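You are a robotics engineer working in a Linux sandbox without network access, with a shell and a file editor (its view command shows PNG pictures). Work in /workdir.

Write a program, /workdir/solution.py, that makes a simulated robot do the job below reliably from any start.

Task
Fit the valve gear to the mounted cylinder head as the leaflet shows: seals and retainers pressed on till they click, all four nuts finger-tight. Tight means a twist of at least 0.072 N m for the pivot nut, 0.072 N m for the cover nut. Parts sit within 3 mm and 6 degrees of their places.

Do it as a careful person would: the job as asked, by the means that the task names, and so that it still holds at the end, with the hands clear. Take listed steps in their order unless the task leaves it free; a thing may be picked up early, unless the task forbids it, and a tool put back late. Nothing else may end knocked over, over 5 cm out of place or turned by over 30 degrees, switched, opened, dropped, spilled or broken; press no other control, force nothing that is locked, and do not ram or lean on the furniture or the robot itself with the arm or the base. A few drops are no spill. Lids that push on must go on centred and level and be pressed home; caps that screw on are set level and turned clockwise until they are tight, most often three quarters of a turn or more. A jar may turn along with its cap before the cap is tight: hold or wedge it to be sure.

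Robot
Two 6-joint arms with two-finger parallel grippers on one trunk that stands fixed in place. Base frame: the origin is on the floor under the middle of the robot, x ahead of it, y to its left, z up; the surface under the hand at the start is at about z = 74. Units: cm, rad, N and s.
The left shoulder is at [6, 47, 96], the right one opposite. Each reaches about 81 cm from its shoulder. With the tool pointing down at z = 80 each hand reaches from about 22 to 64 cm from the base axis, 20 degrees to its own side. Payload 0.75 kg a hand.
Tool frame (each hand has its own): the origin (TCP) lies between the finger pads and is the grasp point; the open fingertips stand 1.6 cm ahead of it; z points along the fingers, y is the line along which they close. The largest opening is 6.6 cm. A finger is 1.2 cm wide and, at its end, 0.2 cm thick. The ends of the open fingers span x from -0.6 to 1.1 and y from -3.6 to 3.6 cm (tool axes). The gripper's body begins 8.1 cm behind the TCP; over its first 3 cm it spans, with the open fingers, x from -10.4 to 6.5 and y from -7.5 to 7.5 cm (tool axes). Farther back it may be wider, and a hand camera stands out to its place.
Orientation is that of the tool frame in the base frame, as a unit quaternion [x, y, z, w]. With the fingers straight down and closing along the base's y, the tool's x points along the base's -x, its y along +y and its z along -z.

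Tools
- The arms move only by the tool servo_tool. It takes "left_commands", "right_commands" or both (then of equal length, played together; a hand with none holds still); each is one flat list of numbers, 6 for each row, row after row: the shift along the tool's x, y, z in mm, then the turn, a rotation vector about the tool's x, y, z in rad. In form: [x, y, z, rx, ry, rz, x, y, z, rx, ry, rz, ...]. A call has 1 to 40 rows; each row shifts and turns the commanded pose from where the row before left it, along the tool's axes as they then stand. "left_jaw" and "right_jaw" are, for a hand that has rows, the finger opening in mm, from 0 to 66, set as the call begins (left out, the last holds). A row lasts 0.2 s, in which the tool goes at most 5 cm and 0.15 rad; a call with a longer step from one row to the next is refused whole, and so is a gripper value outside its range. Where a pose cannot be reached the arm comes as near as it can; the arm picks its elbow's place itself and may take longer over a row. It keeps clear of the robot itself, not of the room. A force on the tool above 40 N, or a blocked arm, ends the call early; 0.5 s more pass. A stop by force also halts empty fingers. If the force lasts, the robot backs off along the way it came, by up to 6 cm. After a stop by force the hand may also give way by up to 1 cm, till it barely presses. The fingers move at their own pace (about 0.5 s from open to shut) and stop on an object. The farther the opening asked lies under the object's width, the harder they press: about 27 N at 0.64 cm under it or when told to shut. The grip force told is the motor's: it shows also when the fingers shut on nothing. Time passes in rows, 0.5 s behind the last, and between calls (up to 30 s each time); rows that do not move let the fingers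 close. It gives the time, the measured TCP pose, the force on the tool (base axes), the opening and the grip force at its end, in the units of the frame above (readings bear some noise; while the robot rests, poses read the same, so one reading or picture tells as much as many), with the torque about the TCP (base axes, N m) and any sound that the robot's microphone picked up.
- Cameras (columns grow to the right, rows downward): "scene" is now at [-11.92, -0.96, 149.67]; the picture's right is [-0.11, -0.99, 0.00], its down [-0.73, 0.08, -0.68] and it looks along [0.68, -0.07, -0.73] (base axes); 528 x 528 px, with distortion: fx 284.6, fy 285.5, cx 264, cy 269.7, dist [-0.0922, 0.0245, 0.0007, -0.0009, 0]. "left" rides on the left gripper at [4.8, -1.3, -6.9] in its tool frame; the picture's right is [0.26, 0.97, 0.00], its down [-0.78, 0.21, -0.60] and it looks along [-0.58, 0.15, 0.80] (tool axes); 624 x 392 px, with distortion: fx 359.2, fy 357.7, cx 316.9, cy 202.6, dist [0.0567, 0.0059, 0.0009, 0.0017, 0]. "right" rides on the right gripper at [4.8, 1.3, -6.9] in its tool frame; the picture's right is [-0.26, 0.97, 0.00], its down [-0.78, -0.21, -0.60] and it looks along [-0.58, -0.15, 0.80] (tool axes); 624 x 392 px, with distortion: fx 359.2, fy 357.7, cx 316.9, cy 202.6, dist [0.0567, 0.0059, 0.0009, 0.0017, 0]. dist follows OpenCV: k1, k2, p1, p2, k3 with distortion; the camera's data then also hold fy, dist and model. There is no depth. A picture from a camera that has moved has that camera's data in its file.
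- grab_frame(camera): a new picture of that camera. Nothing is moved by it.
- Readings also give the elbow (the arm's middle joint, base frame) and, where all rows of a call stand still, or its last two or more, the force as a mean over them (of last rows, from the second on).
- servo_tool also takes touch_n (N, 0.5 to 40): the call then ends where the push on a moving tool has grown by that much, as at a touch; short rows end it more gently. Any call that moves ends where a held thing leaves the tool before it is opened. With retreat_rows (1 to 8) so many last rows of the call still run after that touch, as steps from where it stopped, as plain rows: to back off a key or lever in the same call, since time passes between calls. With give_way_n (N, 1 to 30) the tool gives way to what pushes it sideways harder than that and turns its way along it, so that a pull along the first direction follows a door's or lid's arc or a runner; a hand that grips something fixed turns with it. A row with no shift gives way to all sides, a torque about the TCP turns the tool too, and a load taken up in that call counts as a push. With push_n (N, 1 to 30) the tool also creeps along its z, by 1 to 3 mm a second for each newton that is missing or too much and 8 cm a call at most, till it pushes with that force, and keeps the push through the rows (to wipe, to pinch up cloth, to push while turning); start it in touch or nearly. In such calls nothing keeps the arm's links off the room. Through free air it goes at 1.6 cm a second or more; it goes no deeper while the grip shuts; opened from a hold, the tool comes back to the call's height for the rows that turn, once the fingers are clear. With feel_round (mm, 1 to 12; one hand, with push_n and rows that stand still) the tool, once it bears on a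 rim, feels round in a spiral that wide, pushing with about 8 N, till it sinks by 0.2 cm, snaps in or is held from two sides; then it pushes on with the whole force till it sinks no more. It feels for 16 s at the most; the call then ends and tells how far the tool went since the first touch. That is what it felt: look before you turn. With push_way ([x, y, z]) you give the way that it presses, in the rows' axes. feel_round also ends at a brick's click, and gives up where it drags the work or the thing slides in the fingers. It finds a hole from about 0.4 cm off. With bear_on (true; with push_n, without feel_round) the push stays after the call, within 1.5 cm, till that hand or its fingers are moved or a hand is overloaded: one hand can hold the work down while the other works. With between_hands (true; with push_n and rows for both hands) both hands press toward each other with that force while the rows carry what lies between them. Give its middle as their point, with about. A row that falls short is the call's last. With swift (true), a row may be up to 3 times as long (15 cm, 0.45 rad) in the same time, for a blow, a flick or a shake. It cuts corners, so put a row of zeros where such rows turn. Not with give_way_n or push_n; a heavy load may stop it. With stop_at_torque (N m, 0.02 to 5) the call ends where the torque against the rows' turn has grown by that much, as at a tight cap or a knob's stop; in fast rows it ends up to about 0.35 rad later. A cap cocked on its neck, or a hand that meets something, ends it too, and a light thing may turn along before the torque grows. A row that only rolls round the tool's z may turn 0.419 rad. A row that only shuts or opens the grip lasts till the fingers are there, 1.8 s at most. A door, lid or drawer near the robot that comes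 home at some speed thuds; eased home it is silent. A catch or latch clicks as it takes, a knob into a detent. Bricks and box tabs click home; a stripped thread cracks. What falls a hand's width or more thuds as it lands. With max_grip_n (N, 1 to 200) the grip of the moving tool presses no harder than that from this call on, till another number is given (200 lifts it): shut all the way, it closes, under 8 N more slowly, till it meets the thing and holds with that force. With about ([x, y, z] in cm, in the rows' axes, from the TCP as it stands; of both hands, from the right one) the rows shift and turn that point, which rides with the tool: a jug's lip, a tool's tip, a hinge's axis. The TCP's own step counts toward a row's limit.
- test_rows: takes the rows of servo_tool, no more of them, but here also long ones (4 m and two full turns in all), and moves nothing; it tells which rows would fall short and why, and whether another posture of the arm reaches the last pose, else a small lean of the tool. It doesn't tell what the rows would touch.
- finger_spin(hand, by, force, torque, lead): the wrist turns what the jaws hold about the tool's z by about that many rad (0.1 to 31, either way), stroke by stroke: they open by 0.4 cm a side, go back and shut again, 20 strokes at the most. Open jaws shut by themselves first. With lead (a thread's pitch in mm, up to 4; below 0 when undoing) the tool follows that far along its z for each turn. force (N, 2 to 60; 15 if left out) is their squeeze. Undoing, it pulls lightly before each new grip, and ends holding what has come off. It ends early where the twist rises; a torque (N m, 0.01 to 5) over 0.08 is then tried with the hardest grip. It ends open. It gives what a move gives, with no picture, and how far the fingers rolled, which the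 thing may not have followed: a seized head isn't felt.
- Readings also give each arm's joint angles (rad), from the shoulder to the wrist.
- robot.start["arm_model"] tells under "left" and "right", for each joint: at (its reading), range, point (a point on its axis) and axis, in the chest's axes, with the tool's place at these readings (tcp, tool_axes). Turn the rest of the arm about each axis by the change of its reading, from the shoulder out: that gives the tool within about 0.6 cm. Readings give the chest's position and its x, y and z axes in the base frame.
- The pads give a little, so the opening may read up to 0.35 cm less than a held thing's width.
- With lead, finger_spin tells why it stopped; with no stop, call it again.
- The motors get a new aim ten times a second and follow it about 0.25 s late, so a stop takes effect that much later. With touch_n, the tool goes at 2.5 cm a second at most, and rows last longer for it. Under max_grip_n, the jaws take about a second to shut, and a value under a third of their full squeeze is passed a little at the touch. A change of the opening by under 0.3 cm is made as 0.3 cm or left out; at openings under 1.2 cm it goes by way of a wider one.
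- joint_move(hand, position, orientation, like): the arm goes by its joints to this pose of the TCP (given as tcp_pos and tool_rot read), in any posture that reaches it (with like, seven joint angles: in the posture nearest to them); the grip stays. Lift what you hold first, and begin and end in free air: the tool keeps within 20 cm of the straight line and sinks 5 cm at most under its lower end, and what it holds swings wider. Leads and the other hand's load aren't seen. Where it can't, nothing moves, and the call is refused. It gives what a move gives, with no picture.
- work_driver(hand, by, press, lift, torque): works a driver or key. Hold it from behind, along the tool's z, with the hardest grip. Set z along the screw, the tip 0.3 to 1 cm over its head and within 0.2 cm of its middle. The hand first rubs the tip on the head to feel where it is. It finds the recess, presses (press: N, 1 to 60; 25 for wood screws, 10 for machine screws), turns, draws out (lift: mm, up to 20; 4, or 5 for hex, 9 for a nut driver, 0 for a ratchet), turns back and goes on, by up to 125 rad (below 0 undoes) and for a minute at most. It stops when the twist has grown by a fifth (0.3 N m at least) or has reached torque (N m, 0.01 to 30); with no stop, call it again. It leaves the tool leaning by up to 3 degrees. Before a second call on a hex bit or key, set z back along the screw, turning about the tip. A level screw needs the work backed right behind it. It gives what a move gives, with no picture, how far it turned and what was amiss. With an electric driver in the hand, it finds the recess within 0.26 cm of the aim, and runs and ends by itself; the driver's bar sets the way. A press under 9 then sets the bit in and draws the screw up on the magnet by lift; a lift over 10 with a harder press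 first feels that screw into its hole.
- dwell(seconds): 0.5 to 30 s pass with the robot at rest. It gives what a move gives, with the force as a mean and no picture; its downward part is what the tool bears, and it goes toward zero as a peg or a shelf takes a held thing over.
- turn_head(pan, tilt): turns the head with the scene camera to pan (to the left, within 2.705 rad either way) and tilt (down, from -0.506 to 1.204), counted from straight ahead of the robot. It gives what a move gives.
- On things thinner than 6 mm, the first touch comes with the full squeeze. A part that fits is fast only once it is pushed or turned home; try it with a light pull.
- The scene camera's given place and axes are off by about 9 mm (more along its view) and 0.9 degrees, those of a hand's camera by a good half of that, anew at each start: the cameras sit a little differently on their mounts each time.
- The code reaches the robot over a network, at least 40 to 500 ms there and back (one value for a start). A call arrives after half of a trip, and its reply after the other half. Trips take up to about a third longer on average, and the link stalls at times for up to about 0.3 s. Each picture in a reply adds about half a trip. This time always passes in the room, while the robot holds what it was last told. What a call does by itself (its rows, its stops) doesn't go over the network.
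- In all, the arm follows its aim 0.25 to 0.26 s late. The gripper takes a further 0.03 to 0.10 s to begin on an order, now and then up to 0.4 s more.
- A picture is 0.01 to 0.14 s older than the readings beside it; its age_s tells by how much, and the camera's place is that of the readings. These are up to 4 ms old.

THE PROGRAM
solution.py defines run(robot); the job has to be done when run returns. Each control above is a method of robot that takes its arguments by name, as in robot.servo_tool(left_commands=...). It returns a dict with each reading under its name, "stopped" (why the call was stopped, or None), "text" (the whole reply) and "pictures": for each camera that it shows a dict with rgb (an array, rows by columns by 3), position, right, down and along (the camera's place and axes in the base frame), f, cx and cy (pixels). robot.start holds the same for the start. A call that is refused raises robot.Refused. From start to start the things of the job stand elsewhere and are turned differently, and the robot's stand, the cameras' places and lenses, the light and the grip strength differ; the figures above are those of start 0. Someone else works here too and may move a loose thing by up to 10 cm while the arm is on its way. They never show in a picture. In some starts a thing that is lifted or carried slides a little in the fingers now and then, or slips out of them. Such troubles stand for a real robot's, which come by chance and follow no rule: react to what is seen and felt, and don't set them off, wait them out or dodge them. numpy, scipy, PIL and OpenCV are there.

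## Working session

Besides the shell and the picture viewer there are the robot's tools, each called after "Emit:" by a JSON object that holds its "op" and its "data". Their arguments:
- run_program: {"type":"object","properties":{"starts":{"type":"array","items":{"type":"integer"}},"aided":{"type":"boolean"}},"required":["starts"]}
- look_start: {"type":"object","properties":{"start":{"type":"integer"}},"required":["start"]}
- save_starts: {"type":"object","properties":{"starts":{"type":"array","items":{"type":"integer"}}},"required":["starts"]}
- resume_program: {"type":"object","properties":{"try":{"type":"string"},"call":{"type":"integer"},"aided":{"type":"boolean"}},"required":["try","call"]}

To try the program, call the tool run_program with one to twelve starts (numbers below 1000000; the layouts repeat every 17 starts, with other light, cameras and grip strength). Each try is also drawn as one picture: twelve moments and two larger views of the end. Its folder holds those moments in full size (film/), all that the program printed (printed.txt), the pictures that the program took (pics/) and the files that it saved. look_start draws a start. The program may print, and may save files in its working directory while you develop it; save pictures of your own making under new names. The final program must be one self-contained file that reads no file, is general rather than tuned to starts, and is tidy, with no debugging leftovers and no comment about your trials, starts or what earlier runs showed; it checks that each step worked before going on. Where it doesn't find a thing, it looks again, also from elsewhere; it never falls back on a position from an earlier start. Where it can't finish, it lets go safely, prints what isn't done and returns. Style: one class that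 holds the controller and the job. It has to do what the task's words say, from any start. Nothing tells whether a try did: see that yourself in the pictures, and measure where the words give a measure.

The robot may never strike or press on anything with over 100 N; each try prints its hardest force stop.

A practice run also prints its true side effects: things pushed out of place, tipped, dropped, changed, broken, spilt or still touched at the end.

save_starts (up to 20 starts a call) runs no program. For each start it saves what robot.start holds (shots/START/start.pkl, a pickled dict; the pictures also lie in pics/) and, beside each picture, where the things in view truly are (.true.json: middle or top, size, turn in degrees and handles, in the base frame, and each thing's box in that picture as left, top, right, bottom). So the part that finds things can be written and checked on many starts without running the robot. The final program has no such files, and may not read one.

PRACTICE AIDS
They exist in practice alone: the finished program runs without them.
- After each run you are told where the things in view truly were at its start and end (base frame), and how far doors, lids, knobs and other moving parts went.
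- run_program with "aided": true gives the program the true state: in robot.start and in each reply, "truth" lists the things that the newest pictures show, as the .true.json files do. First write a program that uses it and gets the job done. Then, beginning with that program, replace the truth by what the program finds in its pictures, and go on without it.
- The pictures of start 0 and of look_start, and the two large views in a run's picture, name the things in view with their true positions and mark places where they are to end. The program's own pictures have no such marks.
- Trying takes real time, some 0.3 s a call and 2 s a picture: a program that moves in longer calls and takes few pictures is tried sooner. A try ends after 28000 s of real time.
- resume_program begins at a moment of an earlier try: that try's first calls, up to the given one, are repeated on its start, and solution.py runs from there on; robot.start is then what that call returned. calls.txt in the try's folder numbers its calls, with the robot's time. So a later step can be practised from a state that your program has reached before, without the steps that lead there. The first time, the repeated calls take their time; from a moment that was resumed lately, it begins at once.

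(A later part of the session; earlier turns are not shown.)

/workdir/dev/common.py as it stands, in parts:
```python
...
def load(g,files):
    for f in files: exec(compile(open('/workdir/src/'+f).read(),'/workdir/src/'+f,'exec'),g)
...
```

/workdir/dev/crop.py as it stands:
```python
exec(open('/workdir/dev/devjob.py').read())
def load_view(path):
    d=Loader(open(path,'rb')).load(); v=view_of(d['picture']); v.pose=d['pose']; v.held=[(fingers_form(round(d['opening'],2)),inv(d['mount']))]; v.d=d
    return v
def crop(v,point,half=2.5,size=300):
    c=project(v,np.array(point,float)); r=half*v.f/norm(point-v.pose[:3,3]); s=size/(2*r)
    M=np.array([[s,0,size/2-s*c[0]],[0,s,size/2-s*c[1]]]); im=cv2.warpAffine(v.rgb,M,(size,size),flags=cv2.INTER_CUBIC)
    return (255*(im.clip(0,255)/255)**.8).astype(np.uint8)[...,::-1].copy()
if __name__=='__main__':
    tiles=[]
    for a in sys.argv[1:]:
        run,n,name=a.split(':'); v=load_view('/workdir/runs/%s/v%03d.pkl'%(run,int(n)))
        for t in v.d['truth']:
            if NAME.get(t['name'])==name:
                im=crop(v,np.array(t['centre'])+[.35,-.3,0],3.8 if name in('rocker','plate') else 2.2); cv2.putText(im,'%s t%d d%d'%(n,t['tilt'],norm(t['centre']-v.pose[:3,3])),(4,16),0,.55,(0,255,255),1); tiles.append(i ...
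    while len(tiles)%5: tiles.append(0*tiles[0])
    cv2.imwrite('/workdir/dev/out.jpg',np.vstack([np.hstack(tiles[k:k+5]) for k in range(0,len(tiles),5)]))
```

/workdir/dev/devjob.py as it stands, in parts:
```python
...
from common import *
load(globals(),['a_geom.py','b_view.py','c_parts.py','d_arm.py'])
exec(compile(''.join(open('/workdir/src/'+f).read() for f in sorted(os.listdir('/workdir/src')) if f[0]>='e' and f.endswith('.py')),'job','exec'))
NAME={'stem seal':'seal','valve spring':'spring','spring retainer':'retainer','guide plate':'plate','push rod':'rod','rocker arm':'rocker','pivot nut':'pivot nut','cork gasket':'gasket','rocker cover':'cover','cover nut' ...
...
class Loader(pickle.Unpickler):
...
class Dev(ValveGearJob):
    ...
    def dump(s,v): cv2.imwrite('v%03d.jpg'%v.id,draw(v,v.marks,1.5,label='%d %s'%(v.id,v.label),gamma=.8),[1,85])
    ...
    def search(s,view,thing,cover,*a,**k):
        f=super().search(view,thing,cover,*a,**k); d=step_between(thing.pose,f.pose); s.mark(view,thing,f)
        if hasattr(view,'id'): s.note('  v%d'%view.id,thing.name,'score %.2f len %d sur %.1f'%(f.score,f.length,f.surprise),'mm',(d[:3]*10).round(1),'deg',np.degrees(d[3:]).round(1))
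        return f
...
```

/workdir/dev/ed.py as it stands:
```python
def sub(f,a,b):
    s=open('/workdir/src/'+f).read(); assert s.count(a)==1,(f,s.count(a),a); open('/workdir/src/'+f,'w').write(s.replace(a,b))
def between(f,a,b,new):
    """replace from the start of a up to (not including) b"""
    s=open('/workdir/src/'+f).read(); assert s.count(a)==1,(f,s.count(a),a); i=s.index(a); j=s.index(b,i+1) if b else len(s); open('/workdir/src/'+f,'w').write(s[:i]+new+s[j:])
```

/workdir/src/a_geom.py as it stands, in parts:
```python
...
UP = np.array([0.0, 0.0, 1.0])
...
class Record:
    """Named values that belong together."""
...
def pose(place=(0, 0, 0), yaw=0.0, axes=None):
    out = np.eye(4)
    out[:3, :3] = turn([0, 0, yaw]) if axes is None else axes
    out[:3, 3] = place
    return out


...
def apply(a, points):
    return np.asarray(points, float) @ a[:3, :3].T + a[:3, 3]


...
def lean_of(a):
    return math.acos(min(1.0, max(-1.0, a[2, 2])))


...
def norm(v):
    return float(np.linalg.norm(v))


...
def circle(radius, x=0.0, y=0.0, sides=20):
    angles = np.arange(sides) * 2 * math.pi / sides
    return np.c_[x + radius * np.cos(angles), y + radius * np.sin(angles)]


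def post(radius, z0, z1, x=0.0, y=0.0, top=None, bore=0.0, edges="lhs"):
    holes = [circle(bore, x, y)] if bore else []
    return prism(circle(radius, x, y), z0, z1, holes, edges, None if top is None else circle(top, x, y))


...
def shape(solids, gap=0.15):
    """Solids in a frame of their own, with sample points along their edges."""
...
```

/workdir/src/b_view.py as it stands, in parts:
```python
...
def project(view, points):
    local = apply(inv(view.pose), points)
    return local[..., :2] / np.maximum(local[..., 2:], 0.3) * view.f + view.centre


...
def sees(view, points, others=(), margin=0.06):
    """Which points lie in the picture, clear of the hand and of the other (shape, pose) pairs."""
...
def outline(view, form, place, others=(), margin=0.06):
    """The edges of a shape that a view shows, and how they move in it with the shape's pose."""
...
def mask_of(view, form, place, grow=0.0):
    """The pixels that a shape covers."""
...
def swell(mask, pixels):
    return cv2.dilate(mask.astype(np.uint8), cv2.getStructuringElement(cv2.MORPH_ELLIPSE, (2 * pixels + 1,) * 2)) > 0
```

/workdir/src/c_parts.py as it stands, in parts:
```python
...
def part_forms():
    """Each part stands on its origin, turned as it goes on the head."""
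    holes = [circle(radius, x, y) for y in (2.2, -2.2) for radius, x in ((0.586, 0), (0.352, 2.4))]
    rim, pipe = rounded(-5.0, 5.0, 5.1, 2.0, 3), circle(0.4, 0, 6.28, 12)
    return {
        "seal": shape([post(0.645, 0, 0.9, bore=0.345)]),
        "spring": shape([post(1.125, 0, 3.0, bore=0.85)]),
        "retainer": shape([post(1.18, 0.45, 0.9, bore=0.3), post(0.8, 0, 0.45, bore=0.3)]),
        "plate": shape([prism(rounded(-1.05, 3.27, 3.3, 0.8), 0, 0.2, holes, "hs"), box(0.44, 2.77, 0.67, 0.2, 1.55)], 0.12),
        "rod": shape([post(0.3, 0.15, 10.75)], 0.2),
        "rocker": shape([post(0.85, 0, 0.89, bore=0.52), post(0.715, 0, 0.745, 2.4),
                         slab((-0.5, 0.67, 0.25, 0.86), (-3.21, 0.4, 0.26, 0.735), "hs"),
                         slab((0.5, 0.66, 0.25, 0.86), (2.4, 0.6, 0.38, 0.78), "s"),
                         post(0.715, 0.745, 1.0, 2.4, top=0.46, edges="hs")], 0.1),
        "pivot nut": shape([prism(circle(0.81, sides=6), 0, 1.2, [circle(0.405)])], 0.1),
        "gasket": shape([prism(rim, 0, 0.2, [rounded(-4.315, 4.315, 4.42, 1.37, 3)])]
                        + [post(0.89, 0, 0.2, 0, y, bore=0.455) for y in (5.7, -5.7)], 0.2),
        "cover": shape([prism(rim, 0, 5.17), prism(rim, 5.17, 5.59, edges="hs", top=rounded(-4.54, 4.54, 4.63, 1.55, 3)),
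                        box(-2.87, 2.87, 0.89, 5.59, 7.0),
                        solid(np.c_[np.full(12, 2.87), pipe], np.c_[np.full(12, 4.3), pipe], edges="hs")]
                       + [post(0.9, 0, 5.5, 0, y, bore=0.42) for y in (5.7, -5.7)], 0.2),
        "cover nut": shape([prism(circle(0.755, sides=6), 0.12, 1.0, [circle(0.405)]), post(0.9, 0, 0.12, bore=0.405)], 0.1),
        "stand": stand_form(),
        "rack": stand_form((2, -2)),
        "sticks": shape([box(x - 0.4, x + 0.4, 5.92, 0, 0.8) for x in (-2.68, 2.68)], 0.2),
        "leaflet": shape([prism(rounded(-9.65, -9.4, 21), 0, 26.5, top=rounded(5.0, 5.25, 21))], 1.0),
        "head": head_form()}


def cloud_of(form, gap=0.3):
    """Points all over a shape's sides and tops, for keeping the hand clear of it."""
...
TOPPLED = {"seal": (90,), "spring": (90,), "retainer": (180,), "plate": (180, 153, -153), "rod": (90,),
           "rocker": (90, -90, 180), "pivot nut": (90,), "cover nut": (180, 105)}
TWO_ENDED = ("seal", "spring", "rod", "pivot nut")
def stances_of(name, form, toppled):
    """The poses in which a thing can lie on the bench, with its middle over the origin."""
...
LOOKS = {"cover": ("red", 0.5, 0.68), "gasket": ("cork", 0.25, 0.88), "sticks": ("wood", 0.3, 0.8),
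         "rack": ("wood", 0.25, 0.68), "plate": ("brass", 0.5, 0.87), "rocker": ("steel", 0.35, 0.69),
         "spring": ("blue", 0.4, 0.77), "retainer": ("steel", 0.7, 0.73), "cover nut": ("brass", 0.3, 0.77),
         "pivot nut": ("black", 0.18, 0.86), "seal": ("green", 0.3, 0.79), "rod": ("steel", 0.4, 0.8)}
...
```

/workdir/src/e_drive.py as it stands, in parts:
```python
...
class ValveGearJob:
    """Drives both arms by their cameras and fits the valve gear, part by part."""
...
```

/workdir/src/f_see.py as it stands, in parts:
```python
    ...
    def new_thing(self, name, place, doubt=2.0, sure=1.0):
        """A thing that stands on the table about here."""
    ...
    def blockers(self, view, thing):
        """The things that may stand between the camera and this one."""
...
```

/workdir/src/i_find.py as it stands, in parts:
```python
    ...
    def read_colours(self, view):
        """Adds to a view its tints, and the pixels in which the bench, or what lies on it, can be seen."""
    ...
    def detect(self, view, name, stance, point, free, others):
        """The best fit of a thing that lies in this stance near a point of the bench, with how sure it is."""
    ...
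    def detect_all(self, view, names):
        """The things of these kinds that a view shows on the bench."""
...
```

```bash
cd /workdir; for s in 11 12; do echo == $s; grep -v "  v[0-9]\|finds\|explored\|CHECKP\|fingers \[" runs/032_start$s/log.txt | sed 's/np.float64//g' | cut -c1-170 | grep -v "gripped\|DROP\|stances\|THINGS\|  truth" | head -90; done; tail -5 runs/032_start0/log.txt | cut -c1-200; cat runs/032_start*/stance_*.json | python -c "
import sys,re,json,collections
s=sys.stdin.read().replace('}{','}\n{')
print(collections.Counter((d['name'],d['truth']['tilt']) for d in map(json.loads,s.split('\n')) if d['ids']))"
```

```text
== 11
7 #5 head [45.36  3.91] 0.74 leaflet [73.84 -1.78] 0.96
75 #26    rod in stand 0.82 54.83
75 #26    rod in stand 0.73 66.04
260 #85 LANDED retainer [29.7, -0.8, 74.4] tilt 0 moved 2.32
314 #108   !! servo_tool ['stopped in row 5 (right hand): the held thing left the tool; the commanded pose is now the measured one']
316 #108 TROUBLE the rocker has left the fingers
334 #115 TROUBLE the rocker lies another way up than it seemed from afar
337 #116 CANNOT TAKE rocker
337 #116 PLAN rocker [ 35.21 -13.97] right t135 A c7.8 at[ 0.4 -0. ] h2>0 RIGHT
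352 #127   !! servo_tool ['heard: thud', 'stopped in row 28 (right hand): the held thing left the tool; the commanded pose is now the measured one']
360 #127 TROUBLE the rocker has left the fingers
370 #131 PLAN rocker [56.93 -2.85] right t135 B c8.2 at[-0.4  0. ] h-110>0 RIGHT
410 #148 PLAN rocker [ 31.8  -21.22] right t135 A c8.1 at[ 0.4 -0. ] h-101>0 RIGHT
454 #165 PLAN rocker [ 29.3  -11.82] right t150 B c10.3 at[-0.3 -0. ] h23>0 RIGHT
544 #198 LANDED pivot nut [35.0, -1.3, 81.0] tilt 29 moved 0.18
603 #227 LANDED cover nut [35.0, -31.9, 74.5] tilt 0 moved 40.77
640 #242 PLAN cover nut [35.14 12.69] left t115 A c6.3 at[-0.  -0.5] h-58>0 RIGHT
712 #275 LANDED plate [35.8, -25.0, 74.8] tilt 0 moved 37.93
779 #305 LANDED retainer [29.7, -0.8, 74.4] tilt 0 moved 2.33
804 #315 PLAN retainer [31.62 -6.52] right t135 A c8.8 at[-0.  -0.4] h-90>0 RIGHT
820 #318 TROUBLE the retainer lies another way up than it seemed from afar
822 #319 CANNOT TAKE rocker
822 #319 PLAN rocker [ 28.93 -12.53] right t135 A c7.9 at[-0.4 -0. ] h1>0 RIGHT
852 #334 PLAN rocker [ 30.46 -19.35] right t135 A c8.0 at[0.4 0. ] h-4>0 RIGHT
858 #336 TROUBLE the rocker is no longer where it was
863 #339 PLAN rocker [40.33 45.33] left t90 A c2.2 at[ 0.1 -0.5] h87>0 RIGHT
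877 #342 TROUBLE the rocker is no longer where it was
880 #343 PLAN rocker [ 41.6  -31.51] right t135 A c7.1 at[-0.4 -0. ] h-23>0 RIGHT
916 #361 PLAN rocker [ 34.05 -29.48] right t135 A c7.2 at[-0.4  0. ] h-49>0 RIGHT
928 #363 TROUBLE the rocker lies another way up than it seemed from afar
958 #382 LANDED pivot nut [35.0, -1.3, 81.5] tilt 170 moved 0.18
1013 #411 LANDED cover nut [28.8, -30.5, 74.5] tilt 0 moved 29.97
1041 #425 PLAN cover nut [37.34 -0.05] right t140 A c10.2 at[0.1 0.3] h152>0 RIGHT
1092 #444 PLAN cover nut [ 36.32 -24.81] right t135 A c8.3 at[-0.3 -0.2] h-14>0 RIGHT
1133 #461 PLAN cover nut [ 35.33 -24.95] right t135 A c8.3 at[-0.1 -0.3] h-24>0 RIGHT
1214 #493 LANDED plate [29.4, 12.4, 74.8] tilt 0 moved 2.39
1273 #519 LANDED seal [35.7, -17.6, 74.4] tilt 0 moved 16.22
1339 #548 LANDED spring [31.4, 3.1, 75.5] tilt 0 moved 2.95
1372 #562 PLAN spring [27.86  3.75] right t110 A c1.2 at[ 0.  -0.5] h5>0 RIGHT
1454 #596 LANDED rod [35.5, 22.0, 79.8] tilt 0 moved 17.8
1489 #611    rod in stand 0.28 43.78
1504 #613 PLAN rod [20.88 22.51] right t50 B c5.0 at[0. 0.] h-68>0 
1522 #616 TROUBLE the rod is no longer where it was
1529 #619    rod in stand 0.14 59.67
1542 #621    rod in stand 0.17 38.91
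1556 #624    rod in stand 0.35 39.47
1562 #626 PLAN rod [21.45 24.52] right t50 B c4.3 at[0. 0.] h-62>0 
1579 #629 TROUBLE the rod is no longer where it was
1587 #632    rod in stand 0.21 57.59
1598 #635 PLAN rod [41.88 26.11] left t50 B c5.2 at[0. 0.] h-106>0 
1610 #637 TROUBLE the rod is no longer where it was
1616 #640 PLAN rod [54.93 38.78] left t45 B c3.8 at[0. 0.] h96>0 
1630 #642 TROUBLE the rod is no longer where it was
1636 #645    rod in stand 0.0 0.0
1646 #647 PLAN rod [62.07 39.11] left t45 B c3.9 at[0. 0.] h103>0 
1656 #649 TROUBLE the rod is no longer where it was
1662 #652 PLAN rod [53.18 44.29] left t50 B c4.9 at[0. 0.] h-157>0 
1674 #654 TROUBLE the rod is no longer where it was
1682 #657 PLAN rod [36.77 44.62] left t45 B c4.3 at[0. 0.] h20>0 
1690 #659 TROUBLE the rod is no longer where it was
1696 #662 NO PLAN
1706 #664 FINISHED
1706 #664 cpu 332.75
== 12
8 #5 head [46.04  1.78] 0.75 leaflet [75.11  5.68] 0.98
84 #26    rod in stand 0.84 56.5
84 #26    rod in stand 0.79 66.93
223 #67 LANDED retainer [33.9, 1.9, 74.4] tilt 0 moved 6.86
256 #81 PLAN retainer [25.9   8.41] left t135 A c8.8 at[-0.3  0.2] h30>0 RIGHT
269 #84 TROUBLE the retainer lies another way up than it seemed from afar
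297 #100 LANDED rocker [24.6, 8.7, 74.8] tilt 143 moved 9.98
334 #116 PLAN rocker [ 25.11 -21.7 ] right t90 B c2.4 at[ 0.1 -0.5] h-155>0 RIGHT
347 #118 TROUBLE the rocker is no longer where it was
353 #121 PLAN rocker [ 36.5 -24.1] right t90 A c2.3 at[ 0.1 -0.5] h-59>0 RIGHT
363 #123 TROUBLE the rocker is no longer where it was
372 #126 PLAN rocker [ 28.18 -34.2 ] right t90 A c2.3 at[ 0.1 -0.5] h3>0 RIGHT
382 #128 TROUBLE the rocker is no longer where it was
426 #139 PLAN rocker [ 36.83 -13.94] right t90 B c2.3 at[ 0.1 -0.5] h127>0 RIGHT
437 #141 TROUBLE the rocker is no longer where it was
519 #170 LANDED pivot nut [28.4, -1.9, 74.6] tilt 0 moved 0.66
599 #201 LANDED cover nut [33.8, -10.8, 74.5] tilt 0 moved 1.36
662 #229 LANDED plate [26.6, -12.9, 74.8] tilt 0 moved 1.27
724 #257 LANDED retainer [33.8, 1.2, 78.3] tilt 41 moved 0.21
757 #271 CANNOT TAKE rocker
757 #271 NO PLAN
791 #285 LANDED pivot nut [28.4, -1.9, 74.6] tilt 0 moved 0.66
852 #310 LANDED cover nut [33.8, -10.8, 74.5] tilt 0 moved 1.36
919 #338 LANDED plate [26.6, -12.9, 74.8] tilt 0 moved 2.76
978 #366 NOT IN SCENE
1016 #383 LANDED spring [33.4, -5.1, 75.5] tilt 0 moved 0.33
1091 #412 LANDED rod [35.5, 22.0, 79.8] tilt 0 moved 35.96
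1126 #426 PLAN rod [ 24.7 -28.1] right t50 B c4.1 at[0. 0.] h2>0 
1147 #429 TROUBLE the rod is no longer where it was
1158 #433    rod in stand 0.0 0.0
1164 #435 NO PLAN
1177 #437 FINISHED
1177 #437 cpu 236.7
2355 #738     past mm [0.8 1.1] z 1.64 deg [ 2.3  0.1 -0.1] F [ -5. -10.   1.] w 0.47 TRUE [-9.5 24.   0.4] yaw 0 tilt 0
2359 #739     down mm [-0.1 -0.7] z 0.5 deg [-0.3 -0.2 -0.1] F [ -6. -10.   1.] w 0.47
2363 #741   truth [([35.5, 21.0, 79.8], 0, -90.0), ([36.0, -4.5, 74.3], 90, 14.0)] belief [([34.6, 21.2, 79.9], 0, 1.0), ([34.6, 17.2, 79.9], 0, 1.0)]
2368 #743 FINISHED
2368 #743 cpu 605.84
Counter({('plate', 0): 7, ('cover nut', 0): 5, ('pivot nut', 90): 4, ('retainer', 0): 4, ('spring', 0): 3, ('rod', 0): 3, ('retainer', 180): 2, ('seal', 0): 2, ('pivot nut', 0): 2, ('cover nut', 106): 2, ('rocker', 90): 1, ('cover nut', 180): 1, ('retainer', 61): 1, ('rod', 90): 1, ('pivot nut', 29): 1, ('pivot nut', 170): 1, ('rocker', 143): 1, ('retainer', 41): 1, ('rocker', 0): 1, ('seal', 30): 1})
```

```bash
cd /workdir; cat > dev/stset.py <<'E'
"""builds the list of (view, true part) pairs for stance tests"""
exec(open('/workdir/dev/crop.py').read().split("if __name__")[0])
rows=[]
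for run in sorted(glob.glob('/workdir/runs/03[12]_start*'))+['/workdir/runs/019_start34','/workdir/runs/028_start47']:
    for f in sorted(glob.glob(run+'/v*.pkl')):
        d=Loader(open(f,'rb')).load()
        if not d.get('truth') or not d['things']: continue
        head=d['things'][0][1][:3,3]; h0=np.array([*(np.round((head[:2]-[0,2])/5)*5+[0,2]),74]); P=d['pose']
        seen=[]
        for t in d['truth']:
            n=NAME.get(t['name']); c=np.array(t['centre'])+(head-h0)*[1,1,0]
            if n not in TOPPLED or c[2]>75.7 or c[2]<73 or (d['holds'] and d['holds'][0]==n) or any(norm(c-s)<.2 for s in seen): continue
            l=apply(inv(P),c); seen.append(c)
            if l[2]>5 and abs(l[0])<.7*l[2] and abs(l[1])<.42*l[2] and norm(l)<34:
                rows.append(dict(file=f,name=n,point=c,tilt=t['tilt'],dist=norm(l),slant=np.degrees(math.acos((P[2,3]-c[2])/norm(l)))))
pickle.dump(rows,open('/workdir/dev/stset.pkl','wb'))
print(sorted(collections.Counter((r['name'],round(r['tilt']/15)*15,r['dist']<20) for r in rows).items()))
E
OMP_NUM_THREADS=1 python dev/stset.py; cat > dev/t.py <<'E'
exec(open('/workdir/dev/crop.py').read().split("if __name__")[0])
rows=pickle.load(open('/workdir/dev/stset.pkl','rb')); tiles=[]
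for name,lo,hi,n in(('rocker',170,181,6),('rocker',80,100,6),('retainer',170,181,6),('rod',80,100,6)):
    c=[r for r in rows if r['name']==name and lo<=r['tilt']<=hi]; c=sorted(c,key=lambda r:r['dist']); c=c[::max(len(c)//n,1)][:n]
    for r in c:
        im=crop(load_view(r['file']),r['point'],3.8 if name=='rocker' else 6.5 if name=='rod' else 2.2,250); cv2.putText(im,'%s %s d%d s%d'%(r['file'].split('start')[1][:-4],r['tilt'],r['dist'],r['slant']),(4,16),0,.5,(0,0,255),1); tiles.append(im)
    while len(tiles)%6: tiles.append(0*tiles[0])
cv2.imwrite('/workdir/dev/out.jpg',np.vstack([np.hstack(tiles[k:k+6]) for k in range(0,len(tiles),6)]))
E
python dev/t.py
```

```text
[(('cover nut', 0, False), 195), (('cover nut', 0, True), 59), (('cover nut', 105, False), 4), (('cover nut', 105, True), 14), (('cover nut', 180, False), 2), (('cover nut', 180, True), 5), (('pivot nut', 0, False), 163), (('pivot nut', 0, True), 40), (('pivot nut', 90, False), 21), (('pivot nut', 90, True), 22), (('pivot nut', 180, False), 7), (('pivot nut', 180, True), 4), (('plate', 0, False), 100), (('plate', 0, True), 47), (('retainer', 0, False), 157), (('retainer', 0, True), 75), (('retainer', 180, False), 63), (('retainer', 180, True), 47), (('rocker', 0, False), 124), (('rocker', 0, True), 82), (('rocker', 90, False), 31), (('rocker', 90, True), 22), (('rocker', 150, False), 8), (('rocker', 150, True), 7), (('rocker', 180, False), 8), (('rocker', 180, True), 8), (('rod', 90, False), 2), (('seal', 0, False), 128), (('seal', 0, True), 45), (('seal', 90, False), 1), (('seal', 90, True), 2), (('spring', 0, False), 148), (('spring', 0, True), 46), (('spring', 90, False), 1), (('spring', 90, True), 4)]
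```

View /workdir/dev/out.jpg

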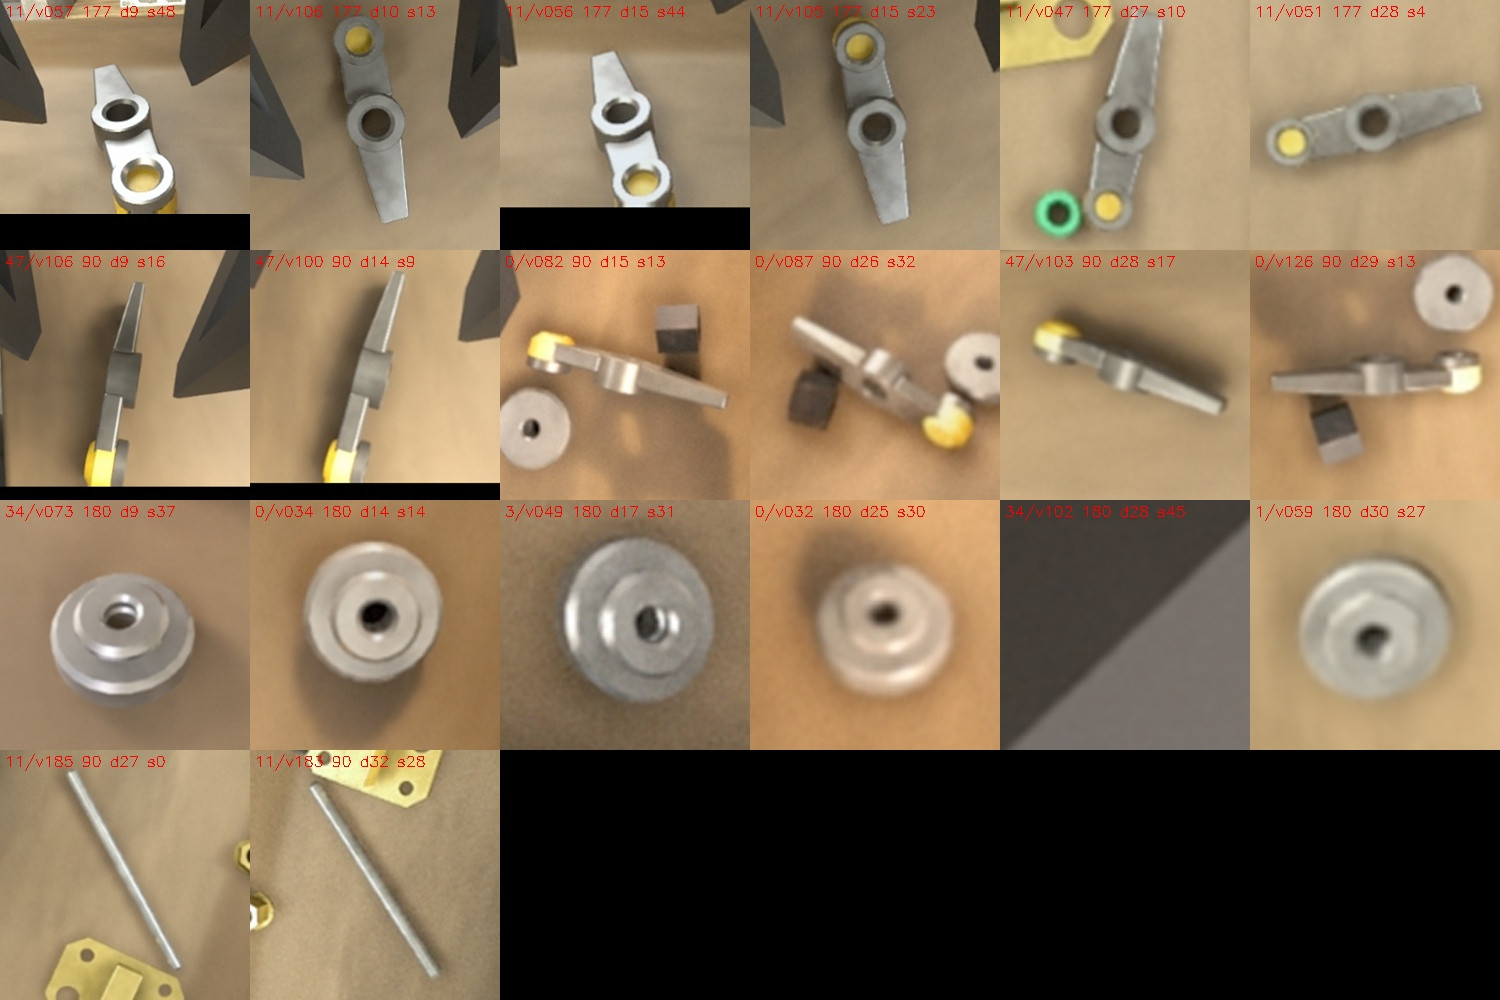

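```bash
cd /workdir; python - <<'E'
import sys; sys.path.insert(0,'dev')
from ed import *
sub('c_parts.py','''shape([post(0.85, 0, 0.89, bore=0.52), post(0.715, 0, 0.745, 2.4),''','''shape([post(0.85, 0, 0.89, bore=0.52), post(0.715, 0.28, 0.745, 2.4),''')
sub('c_parts.py','''post(0.715, 0.745, 1.0, 2.4, top=0.46, edges="hs")], 0.1),''','''post(0.715, 0.745, 1.0, 2.4, top=0.46, edges="hs"), post(0.7, 0, 0.28, 2.4, bore=0.42, edges="ls")], 0.1),''')
E
sed -n 75,192p src/a_geom.py
cat > dev/sttest.py <<'E'
exec(open('/workdir/dev/crop.py').read().split("if __name__")[0])
cv2.setNumThreads(1)
rows=pickle.load(open('/workdir/dev/stset.pkl','rb')); rng=np.random.default_rng(0)
J=ValveGearJob(Record(start=pickle.load(open('/workdir/shots/0/start.pkl','rb')))); J.note=lambda *a:None
def context(v,skip=None):
    J.things=[J.new_thing(n,p) for n,p in v.d['things'] if skip is None or n in('head','leaflet') or norm((apply(p,J.forms[n].centre)-skip)[:2])>1.5]; J.head=J.things[0]
    J.table=apply(J.head.pose,[[(x,y,.5) for y in range(-40,41,2)] for x in range(-26,19,2)])
    v.arm=Record(bench=np.array(v.d['bench'])); J.read_colours(v)
if __name__=='__main__':
    groups=collections.defaultdict(list)
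    for r in rows:
        if r['dist']<20 and r['tilt'] not in range(115,170): groups[r['name'],round(r['tilt']/15)*15].append(r)
    todo=[r for g in groups.values() for r in list(rng.permutation(g))[:30]][int(sys.argv[1])::2]; out=[]
    for r in todo:
        v=load_view(r['file']); context(v,r['point']); name=r['name']; th=J.new_thing(name,pose(r['point']-J.forms[name].centre)); others=J.blockers(v,th)
        finds=[J.detect(v,name,s,r['point']*[1,1,0]+74*UP,v.open,others) for s in stances_of(name,J.forms[name],True)]
        out.append(dict(r,finds=[{k:x for k,x in vars(f).items() if k!='mask'} for f in finds]))
    pickle.dump(out,open('/workdir/dev/st_%s.pkl'%sys.argv[1],'wb'))
E
export OMP_NUM_THREADS=1; time (python dev/sttest.py 0 & python dev/sttest.py 1; wait)
```

```text
def unit(v):
    return v / np.maximum(np.linalg.norm(v, axis=-1, keepdims=True), 1e-12)


def norm(v):
    return float(np.linalg.norm(v))


def level(yaw):
    return np.array([math.cos(yaw), math.sin(yaw), 0.0])


def bearing(v):
    return math.atan2(v[1], v[0])


# ------------------------------------------------------------------------------ shapes

def solid(low, high, holes=(), edges="lhs"):
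    """The convex hull of two rings of corners, less its holes; low, high and side edges may be looked for."""
    low, high = np.array(low, float), np.array(high, float)
    corners = np.vstack([low, high])
    centre, after_low, after_high = corners.mean(0), np.roll(low, -1, 0), np.roll(high, -1, 0)
    normals = np.vstack([np.cross(after_high - low, high - after_low),
                         np.cross(low, after_low).sum(0), np.cross(high, after_high).sum(0)])
    spots = np.vstack([(low + after_high) / 2, low[0], high[0]])
    normals = unit(normals) * np.sign(np.sum(normals * (spots - centre), 1))[:, None]
    return Record(low=low, high=high, holes=list(holes), edges=edges, centre=centre, normals=normals,
                  radius=np.linalg.norm(corners - centre, axis=1).max(), offsets=np.sum(normals * spots, 1))


def edge_samples(body, gap, edges=None):
    """Rows of (point, step along the edge, the normals of the two faces that meet there)."""
    k, n, low, high, rows = len(body.low), body.normals, body.low, body.high, []
    for i in range(k):
        j = (i + 1) % k
        for key, a, b, other in (("l", low[i], low[j], n[k]), ("h", high[i], high[j], n[k + 1]),
                                 ("s", low[i], high[i], n[i - 1])):
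            if key in (edges or body.edges):
                count = int(norm(b - a) / gap + 0.613) or 1
                rows += [np.r_[a + (b - a) * (m + 0.5) / count, (b - a) / count, n[i], other] for m in range(count)]
    return rows + [row for hole in body.holes for row in edge_samples(hole, gap)]


def span(body, eye, rays, grow):
    """Where the rays enter and leave a solid's hull, as shares of their length."""
    room, rate = body.offsets + grow - body.normals @ eye, rays @ body.normals.T
    rate[np.abs(rate) < 1e-9] = 1e-9
    at = room / rate
    return np.where(rate < 0, at, -np.inf).max(1), np.where(rate > 0, at, np.inf).min(1)


def prism(outline, z0, z1, holes=(), edges="lhs", top=None):
    def ring(points, z):
        return np.c_[np.array(points, float), np.full(len(points), z)]
    cuts = [prism(hole, z0, z1, edges="lh") if isinstance(hole, np.ndarray) else hole for hole in holes]
    return solid(ring(outline, z0), ring(outline if top is None else top, z1), cuts, edges)


def circle(radius, x=0.0, y=0.0, sides=20):
    angles = np.arange(sides) * 2 * math.pi / sides
    return np.c_[x + radius * np.cos(angles), y + radius * np.sin(angles)]


def post(radius, z0, z1, x=0.0, y=0.0, top=None, bore=0.0, edges="lhs"):
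    holes = [circle(bore, x, y)] if bore else []
    return prism(circle(radius, x, y), z0, z1, holes, edges, None if top is None else circle(top, x, y))


def rounded(x0, x1, half, radius=0.0, steps=1):
    """The outline of a rectangle from x0 to x1 with its corners cut in so many steps."""
    points = []
    for quarter, (x, y) in enumerate(((x1 - radius, half - radius), (x0 + radius, half - radius),
                                      (x0 + radius, radius - half), (x1 - radius, radius - half))):
        angles = (quarter + np.linspace(0, 1, steps + 1 if radius else 1)) * math.pi / 2
        points += [(x + radius * math.cos(a), y + radius * math.sin(a)) for a in angles]
    return np.array(points)


def shape(solids, gap=0.15):
    """Solids in a frame of their own, with sample points along their edges."""
    rows = np.array([row for body in solids for row in edge_samples(body, gap)]).reshape(-1, 12)
    corners = np.vstack([np.vstack([body.low, body.high]) for body in solids])
    centre = (corners.min(0) + corners.max(0)) / 2
    return Record(solids=solids, points=rows[:, :3], steps=rows[:, 3:6], first=rows[:, 6:9], second=rows[:, 9:],
                  crease=np.sum(rows[:, 6:9] * rows[:, 9:], 1) < 0.75, corners=corners, centre=centre,
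                  radius=np.linalg.norm(corners - centre, axis=1).max())


def hides(form, eye, points, grow=-0.012):
    """Which of the points a shape hides from the eye."""
    rays = points - eye
    hidden, ways = np.zeros(len(points), bool), unit(rays)
    for body in form.solids:
        to = body.centre - eye
        near = np.flatnonzero(~hidden & (to @ to - (ways @ to) ** 2 < (body.radius + abs(grow)) ** 2))
        if len(near):
            enter, leave = span(body, eye, rays[near], grow)
            enter, leave = np.maximum(enter, 0), np.minimum(leave, 1)
            hit = enter < leave
            for hole in body.holes:
                first, last = span(hole, eye, rays[near], np.r_[np.full(len(hole.low), -grow), [abs(grow)] * 2])
                hit &= (first > enter + 1e-6) | (last < leave - 1e-6)
            hidden[near] = hit
    return hidden


def gap_to(form, points, limit=3.0):
    """Roughly how far the nearest of the points lies outside a shape (below zero inside), up to a limit."""
    for body in form.solids:
        near = points[np.sum((points - body.centre) ** 2, 1) < (body.radius + max(limit, 0)) ** 2]
        if len(near):
            out = (near @ body.normals.T - body.offsets).max(1)
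            for hole in body.holes:
                out = np.maximum(out, -(near @ hole.normals[:-2].T - hole.offsets[:-2]).max(1))
            limit = min(limit, out.min())
    return limit
real	1m17.740s
user	2m27.481s
sys	0m3.545s
```

```bash
cd /workdir; cat > dev/stan.py <<'E'
exec(open('/workdir/dev/sttest.py').read().split("if __name__=='__main__':\n    groups")[0])
R=[r for k in '01' for r in pickle.load(open('/workdir/dev/st_%s.pkl'%k,'rb'))]
def ridges(view):
    across, down = (cv2.Sobel(view.smooth, cv2.CV_32F, *order, scale=1 / 8) for order in ((1, 0), (0, 1)))
    slope=np.sqrt(np.sum(across**2+down**2,2))/(1.6+0.03*view.smooth.mean(2))
    return slope**2/(1+slope**2)
def near_edges(view,form,place,others,w):
    e=outline(view,form,place,others); m=np.zeros(view.valid.shape,np.uint8); h=(e.weights*4/.6).clip(1,4)[:,None]*e.along*.7
    cv2.polylines(m,list(np.round(np.stack([e.pixels-h,e.pixels+h],1)).astype(np.int32)),False,1,w)
    return m>0
out=[]
for r in R:
    fs=[Record(**f) for f in r['finds']]
    if not any(hasattr(f,'pose') for f in fs): continue
    v=load_view(r['file']); context(v,r['point']); form=J.forms[r['name']]; others=J.blockers(v,J.new_thing(r['name'],pose(r['point']-form.centre)))
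    ok=[f for f in fs if hasattr(f,'pose')]; masks=[mask_of(v,form,f.pose) for f in ok]; region=swell(np.any(masks,0),2)&v.open; rid=ridges(v)**2
    tint=v.tints[LOOKS[r['name']][0]]|(v.tints['brass'] if r['name']=='rocker' else False)
    for f,m in zip(ok,masks):
        f.expl=(rid*near_edges(v,form,f.pose,others,5))[region].sum()/(rid[region].sum()+1e-6)
        reg=swell(np.any(masks,0),4)&v.open; f.iou=(m&tint&reg).sum()/((m|tint)&reg).sum().clip(1)
        f.off=norm((apply(f.pose,form.centre)-r['point'])[:2]); f.marks=[]
        if r['name']=='rocker':
            for idx in((1,4),(5,)):
                pts=apply(f.pose,cloud_of(shape([form.solids[i] for i in idx]),.12)); pts=np.vstack([pts,apply(f.pose,np.c_[circle(.56,2.4),np.zeros(20)])]) if idx==(5,) else pts
                s=sees(v,pts,[(form,f.pose)]+others); u,w=np.round(project(v,pts[s])).astype(int).T; f.marks+=[int(s.sum()),round(float(v.tints['brass'][w,u].mean()) if s.any() else 0,2)]
    r['fs']=fs; out.append(r)
pickle.dump(out,open('/workdir/dev/st_all.pkl','wb'))
E
cat > dev/stshow.py <<'E'
exec(open('/workdir/dev/devjob.py').read())
R=Loader(open('/workdir/dev/st_all.pkl','rb')).load()
def label(r):
    A=[abs(a) for a in (0,)+TOPPLED[r['name']]]; t=r['tilt']
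    if r['name'] in TWO_ENDED and t>150: t=180-t
    return [abs(a-t)<12 for a in A]
for key,fn in dict(sure=lambda f:f.sure,se=lambda f:f.sure*f.expl,se5=lambda f:f.sure*f.expl**.5,e=lambda f:f.expl,sc_e=lambda f:f.score*f.expl,sei=lambda f:f.sure*f.expl*f.iou**.5,e2=lambda f:f.sure*f.expl**2).items():
    res=collections.defaultdict(list)
    for r in R:
        L=label(r); fs=r['fs']; val=[fn(f) if hasattr(f,'pose') else 0 for f in fs]
        if max(f.sure for f in fs)<.6 or not any(L): continue
        res[r['name'],round(r['tilt']/15)*15].append(math.log((max(x for x,l in zip(val,L) if l)+.01)/(max(x for x,l in zip(val,L) if not l)+.01)))
    print(key,' '.join('%s%d:%d/%d(%.2f,%.2f)'%(k[0][:3],k[1],sum(x<0 for x in v),len(v),min(v),np.median(v)) for k,v in sorted(res.items())))
E
export OMP_NUM_THREADS=1; python dev/stan.py; python dev/stshow.py
```

```text
sure cov0:0/24(0.06,0.36) cov105:0/14(0.09,0.32) cov180:0/5(0.17,0.38) piv0:0/25(0.19,0.43) piv90:0/19(0.05,0.31) piv180:0/4(0.39,0.44) pla0:2/26(-0.05,0.53) ret0:0/26(0.26,0.36) ret180:21/25(-0.26,-0.09) roc0:1/19(-0.18,0.15) roc90:0/21(0.20,0.35) roc180:2/8(-0.09,0.10) sea0:2/21(-0.33,0.22) sea90:0/2(0.23,0.47) spr0:3/27(-0.05,0.30) spr90:0/4(0.51,0.66)
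se cov0:0/24(0.34,0.57) cov105:1/14(-0.07,0.45) cov180:0/5(0.30,0.43) piv0:0/25(0.26,0.77) piv90:0/19(0.06,0.26) piv180:0/4(0.79,0.90) pla0:0/26(0.67,1.41) ret0:0/26(0.19,0.39) ret180:0/25(0.04,0.26) roc0:1/19(-0.15,0.12) roc90:0/21(0.03,0.48) roc180:1/8(-0.21,0.13) sea0:0/21(0.01,0.60) sea90:0/2(0.33,0.67) spr0:4/27(-0.23,0.73) spr90:0/4(0.16,0.46)
se5 cov0:0/24(0.20,0.45) cov105:0/14(0.10,0.39) cov180:0/5(0.23,0.40) piv0:0/25(0.23,0.59) piv90:0/19(0.06,0.29) piv180:0/4(0.59,0.68) pla0:0/26(0.34,0.95) ret0:0/26(0.23,0.38) ret180:9/25(-0.10,0.09) roc0:1/19(-0.16,0.14) roc90:0/21(0.11,0.39) roc180:1/8(-0.15,0.11) sea0:1/21(-0.07,0.46) sea90:0/2(0.28,0.57) spr0:3/27(-0.10,0.47) spr90:0/4(0.47,0.57)
e cov0:0/24(0.10,0.17) cov105:6/14(-0.35,0.02) cov180:1/5(-0.01,0.07) piv0:0/25(0.04,0.38) piv90:16/19(-0.17,-0.05) piv180:0/4(0.38,0.47) pla0:0/26(0.56,0.80) ret0:15/26(-0.08,-0.01) ret180:0/25(0.24,0.35) roc0:12/19(-0.06,-0.01) roc90:8/21(-0.21,0.09) roc180:2/8(-0.12,0.09) sea0:1/21(-0.11,0.33) sea90:0/2(0.10,0.20) spr0:5/27(-0.43,0.54) spr90:2/4(-0.63,-0.20)
sc_e cov0:0/24(0.37,0.57) cov105:1/14(-0.07,0.39) cov180:0/5(0.30,0.41) piv0:0/25(0.26,0.77) piv90:0/19(0.06,0.26) piv180:0/4(0.79,0.90) pla0:0/26(0.67,1.39) ret0:0/26(0.15,0.38) ret180:0/25(0.04,0.25) roc0:0/19(0.01,0.12) roc90:0/21(0.03,0.48) roc180:2/8(-0.28,0.08) sea0:0/21(0.01,0.59) sea90:0/2(0.33,0.66) spr0:5/27(-0.27,0.81) spr90:2/4(-0.21,0.19)
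sei cov0:0/24(0.41,0.63) cov105:0/14(0.14,0.62) cov180:0/5(0.42,0.47) piv0:0/25(0.26,0.75) piv90:0/19(0.05,0.27) piv180:0/4(0.70,0.86) pla0:0/26(0.68,1.51) ret0:0/26(0.20,0.40) ret180:0/25(0.02,0.26) roc0:1/19(-0.15,0.13) roc90:0/21(0.19,0.51) roc180:1/8(-0.25,0.14) sea0:0/21(0.07,0.71) sea90:0/2(0.34,0.88) spr0:4/27(-0.21,0.94) spr90:0/4(0.34,0.61)
e2 cov0:0/24(0.49,0.72) cov105:3/14(-0.41,0.46) cov180:0/5(0.43,0.47) piv0:0/25(0.34,1.16) piv90:1/19(-0.03,0.17) piv180:0/4(1.19,1.35) pla0:0/26(1.30,2.07) ret0:0/26(0.11,0.38) ret180:0/25(0.29,0.60) roc0:4/19(-0.14,0.13) roc90:4/21(-0.17,0.65) roc180:2/8(-0.33,0.20) sea0:1/21(-0.10,0.85) sea90:0/2(0.44,0.86) spr0:5/27(-0.54,1.30) spr90:2/4(-0.44,0.26)
```

```bash
cd /workdir; cat > dev/phantom.py <<'E'
exec(open('/workdir/dev/sttest.py').read().split("if __name__=='__main__':\n    groups")[0])
import re
files=[]
for run in sorted(glob.glob('/workdir/runs/03[12]_start*')):
    L=open(run+'/log.txt').read().split('\n')
    files+=[run+'/v%03d.pkl'%int(re.search(r' v(\d+) head',a).group(1)) for a,b in zip(L,L[1:]) if ' head score' in a and 'finds' in b]
files=list(np.random.default_rng(0).permutation(files))[:int(sys.argv[2])][int(sys.argv[1])::2]; out=[]
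for f in files:
    v=load_view(f); context(v); J.dropped=set(TOPPLED); head=J.head.pose[:3,3]; h0=np.array([*(np.round((head[:2]-[0,2])/5)*5+[0,2]),74])
    for g in J.detect_all(v,list(TOPPLED)+['cover','gasket','sticks']):
        c=apply(g.pose,J.forms[g.name].centre); m=[t for t in v.d['truth'] if norm((np.array(t['centre'])+head-h0-c)[:2])<1.5]
        d={k:x for k,x in vars(g).items() if k!='mask'}; d.update(file=f,point=c,true=[(NAME.get(t['name'],t['name']),t['tilt']) for t in m],rel=c-head,lean=round(lean_of(g.rest)/DEG)); out.append(d)
pickle.dump(out,open('/workdir/dev/ph_%s.pkl'%sys.argv[1],'wb'))
E
export OMP_NUM_THREADS=1; time (python dev/phantom.py 0 150 & python dev/phantom.py 1 150; wait); cat > dev/t.py <<'E'
exec(open('/workdir/dev/crop.py').read().split("if __name__")[0])
R=[r for k in '01' for r in pickle.load(open('/workdir/dev/ph_%s.pkl'%k,'rb'))]
bad=[r for r in R if r['sure']>SURE and r['name'] in TOPPLED and r['name'] not in [t[0] for t in r['true']]]
print(collections.Counter((r['name'],r['lean']) for r in bad)); print(collections.Counter((r['name'],r['lean'],[t[1] for t in r['true'] if t[0]==r['name']][0]) for r in R if r['sure']>SURE and r['name'] in [t[0] for t in r['true']] and r['name'] in TOPPLED))
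tiles=[]
for r in sorted(bad,key=lambda r:-r['sure'])[:32]:
    v=load_view(r['file']); e=outline(v,part_forms()[r['name']],r['pose']).pixels.round().astype(int)[::5]; v.rgb[e[:,1].clip(0,391),e[:,0].clip(0,623)]=(255,0,0)
    im=crop(v,r['point'],6.5 if r['name']=='rod' else 4,190); cv2.putText(im,'%s%d %.2f t%.1f'%(r['name'][:5],r['lean'],r['sure'],r['tinted']),(4,16),0,.5,(0,255,255),1); cv2.putText(im,'%d %d s%.2f'%(*r['rel'][:2],r['shown']),(4,180),0,.5,(0,255,255),1); tiles.append(im)
while len(tiles)%8: tiles.append(0*tiles[0])
cv2.imwrite('/workdir/dev/out.jpg',np.vstack([np.hstack(tiles[k:k+8]) for k in range(0,len(tiles),8)]))
E
python dev/t.py
```

```text
Counter({('rocker', 90): 63, ('rod', 90): 44, ('cover nut', 0): 44, ('spring', 0): 39, ('pivot nut', 90): 31, ('retainer', 0): 30, ('seal', 0): 23, ('plate', 0): 22, ('cover nut', 105): 20, ('pivot nut', 0): 18, ('rocker', 0): 14, ('retainer', 180): 9, ('plate', 180): 7, ('cover nut', 180): 5, ('rocker', 180): 4, ('spring', 90): 3, ('seal', 90): 3})
Counter({('seal', 0, 0): 60, ('retainer', 0, 0): 50, ('spring', 0, 0): 48, ('cover nut', 0, 0): 44, ('pivot nut', 0, 0): 37, ('rocker', 0, 0): 27, ('plate', 0, 0): 27, ('retainer', 0, 180): 12, ('rocker', 90, 90): 9, ('plate', 180, 0): 8, ('rocker', 180, 0): 6, ('pivot nut', 90, 90): 5, ('rocker', 180, 177): 4, ('spring', 90, 0): 4, ('retainer', 180, 180): 3, ('pivot nut', 0, 180): 2, ('rocker', 0, 177): 2, ('rocker', 90, 143): 2, ('rocker', 180, 143): 2, ('seal', 90, 90): 1, ('cover nut', 105, 106): 1, ('retainer', 180, 0): 1, ('seal', 90, 0): 1, ('spring', 90, 90): 1})
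real	6m28.345s
user	12m40.398s
sys	0m2.354s
```

View /workdir/dev/out.jpg

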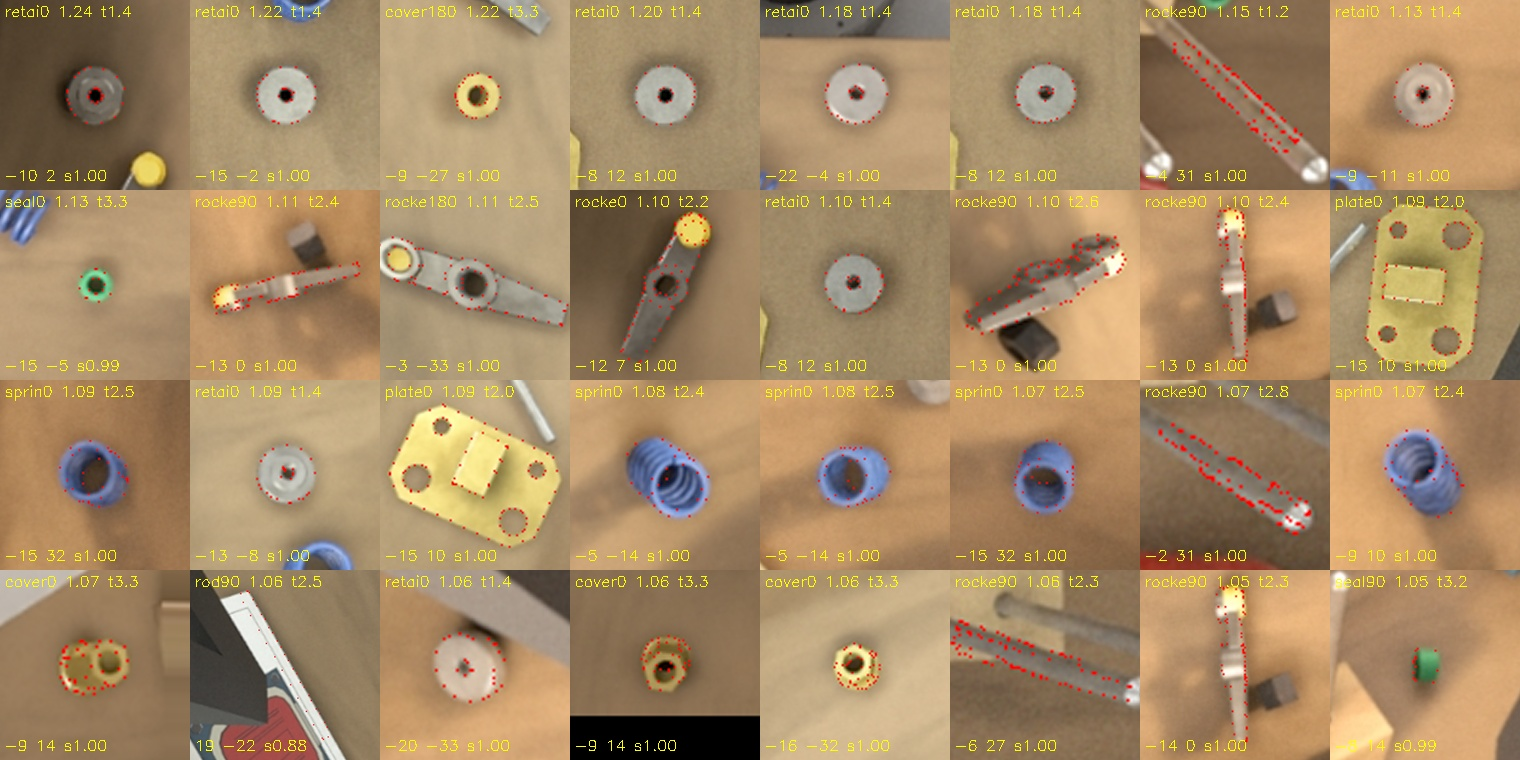

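```bash
cd /workdir; python - <<'E'
s=open('dev/t.py').read()
s=s.replace("tiles=[]","bad=[r for r in bad if r['lean']>50 and not(r['name'] in('rocker','rod') and norm(r['rel'][:2]-[-6,27])<9)]; print(len(bad))\ntiles=[]").replace("[:32]","[::2][:48]").replace("print(collections.Counter((r['name'],r['lean']) for r in bad)); print(","(")
open('dev/t.py','w').write(s)
E
python dev/t.py
```

```text
176
```

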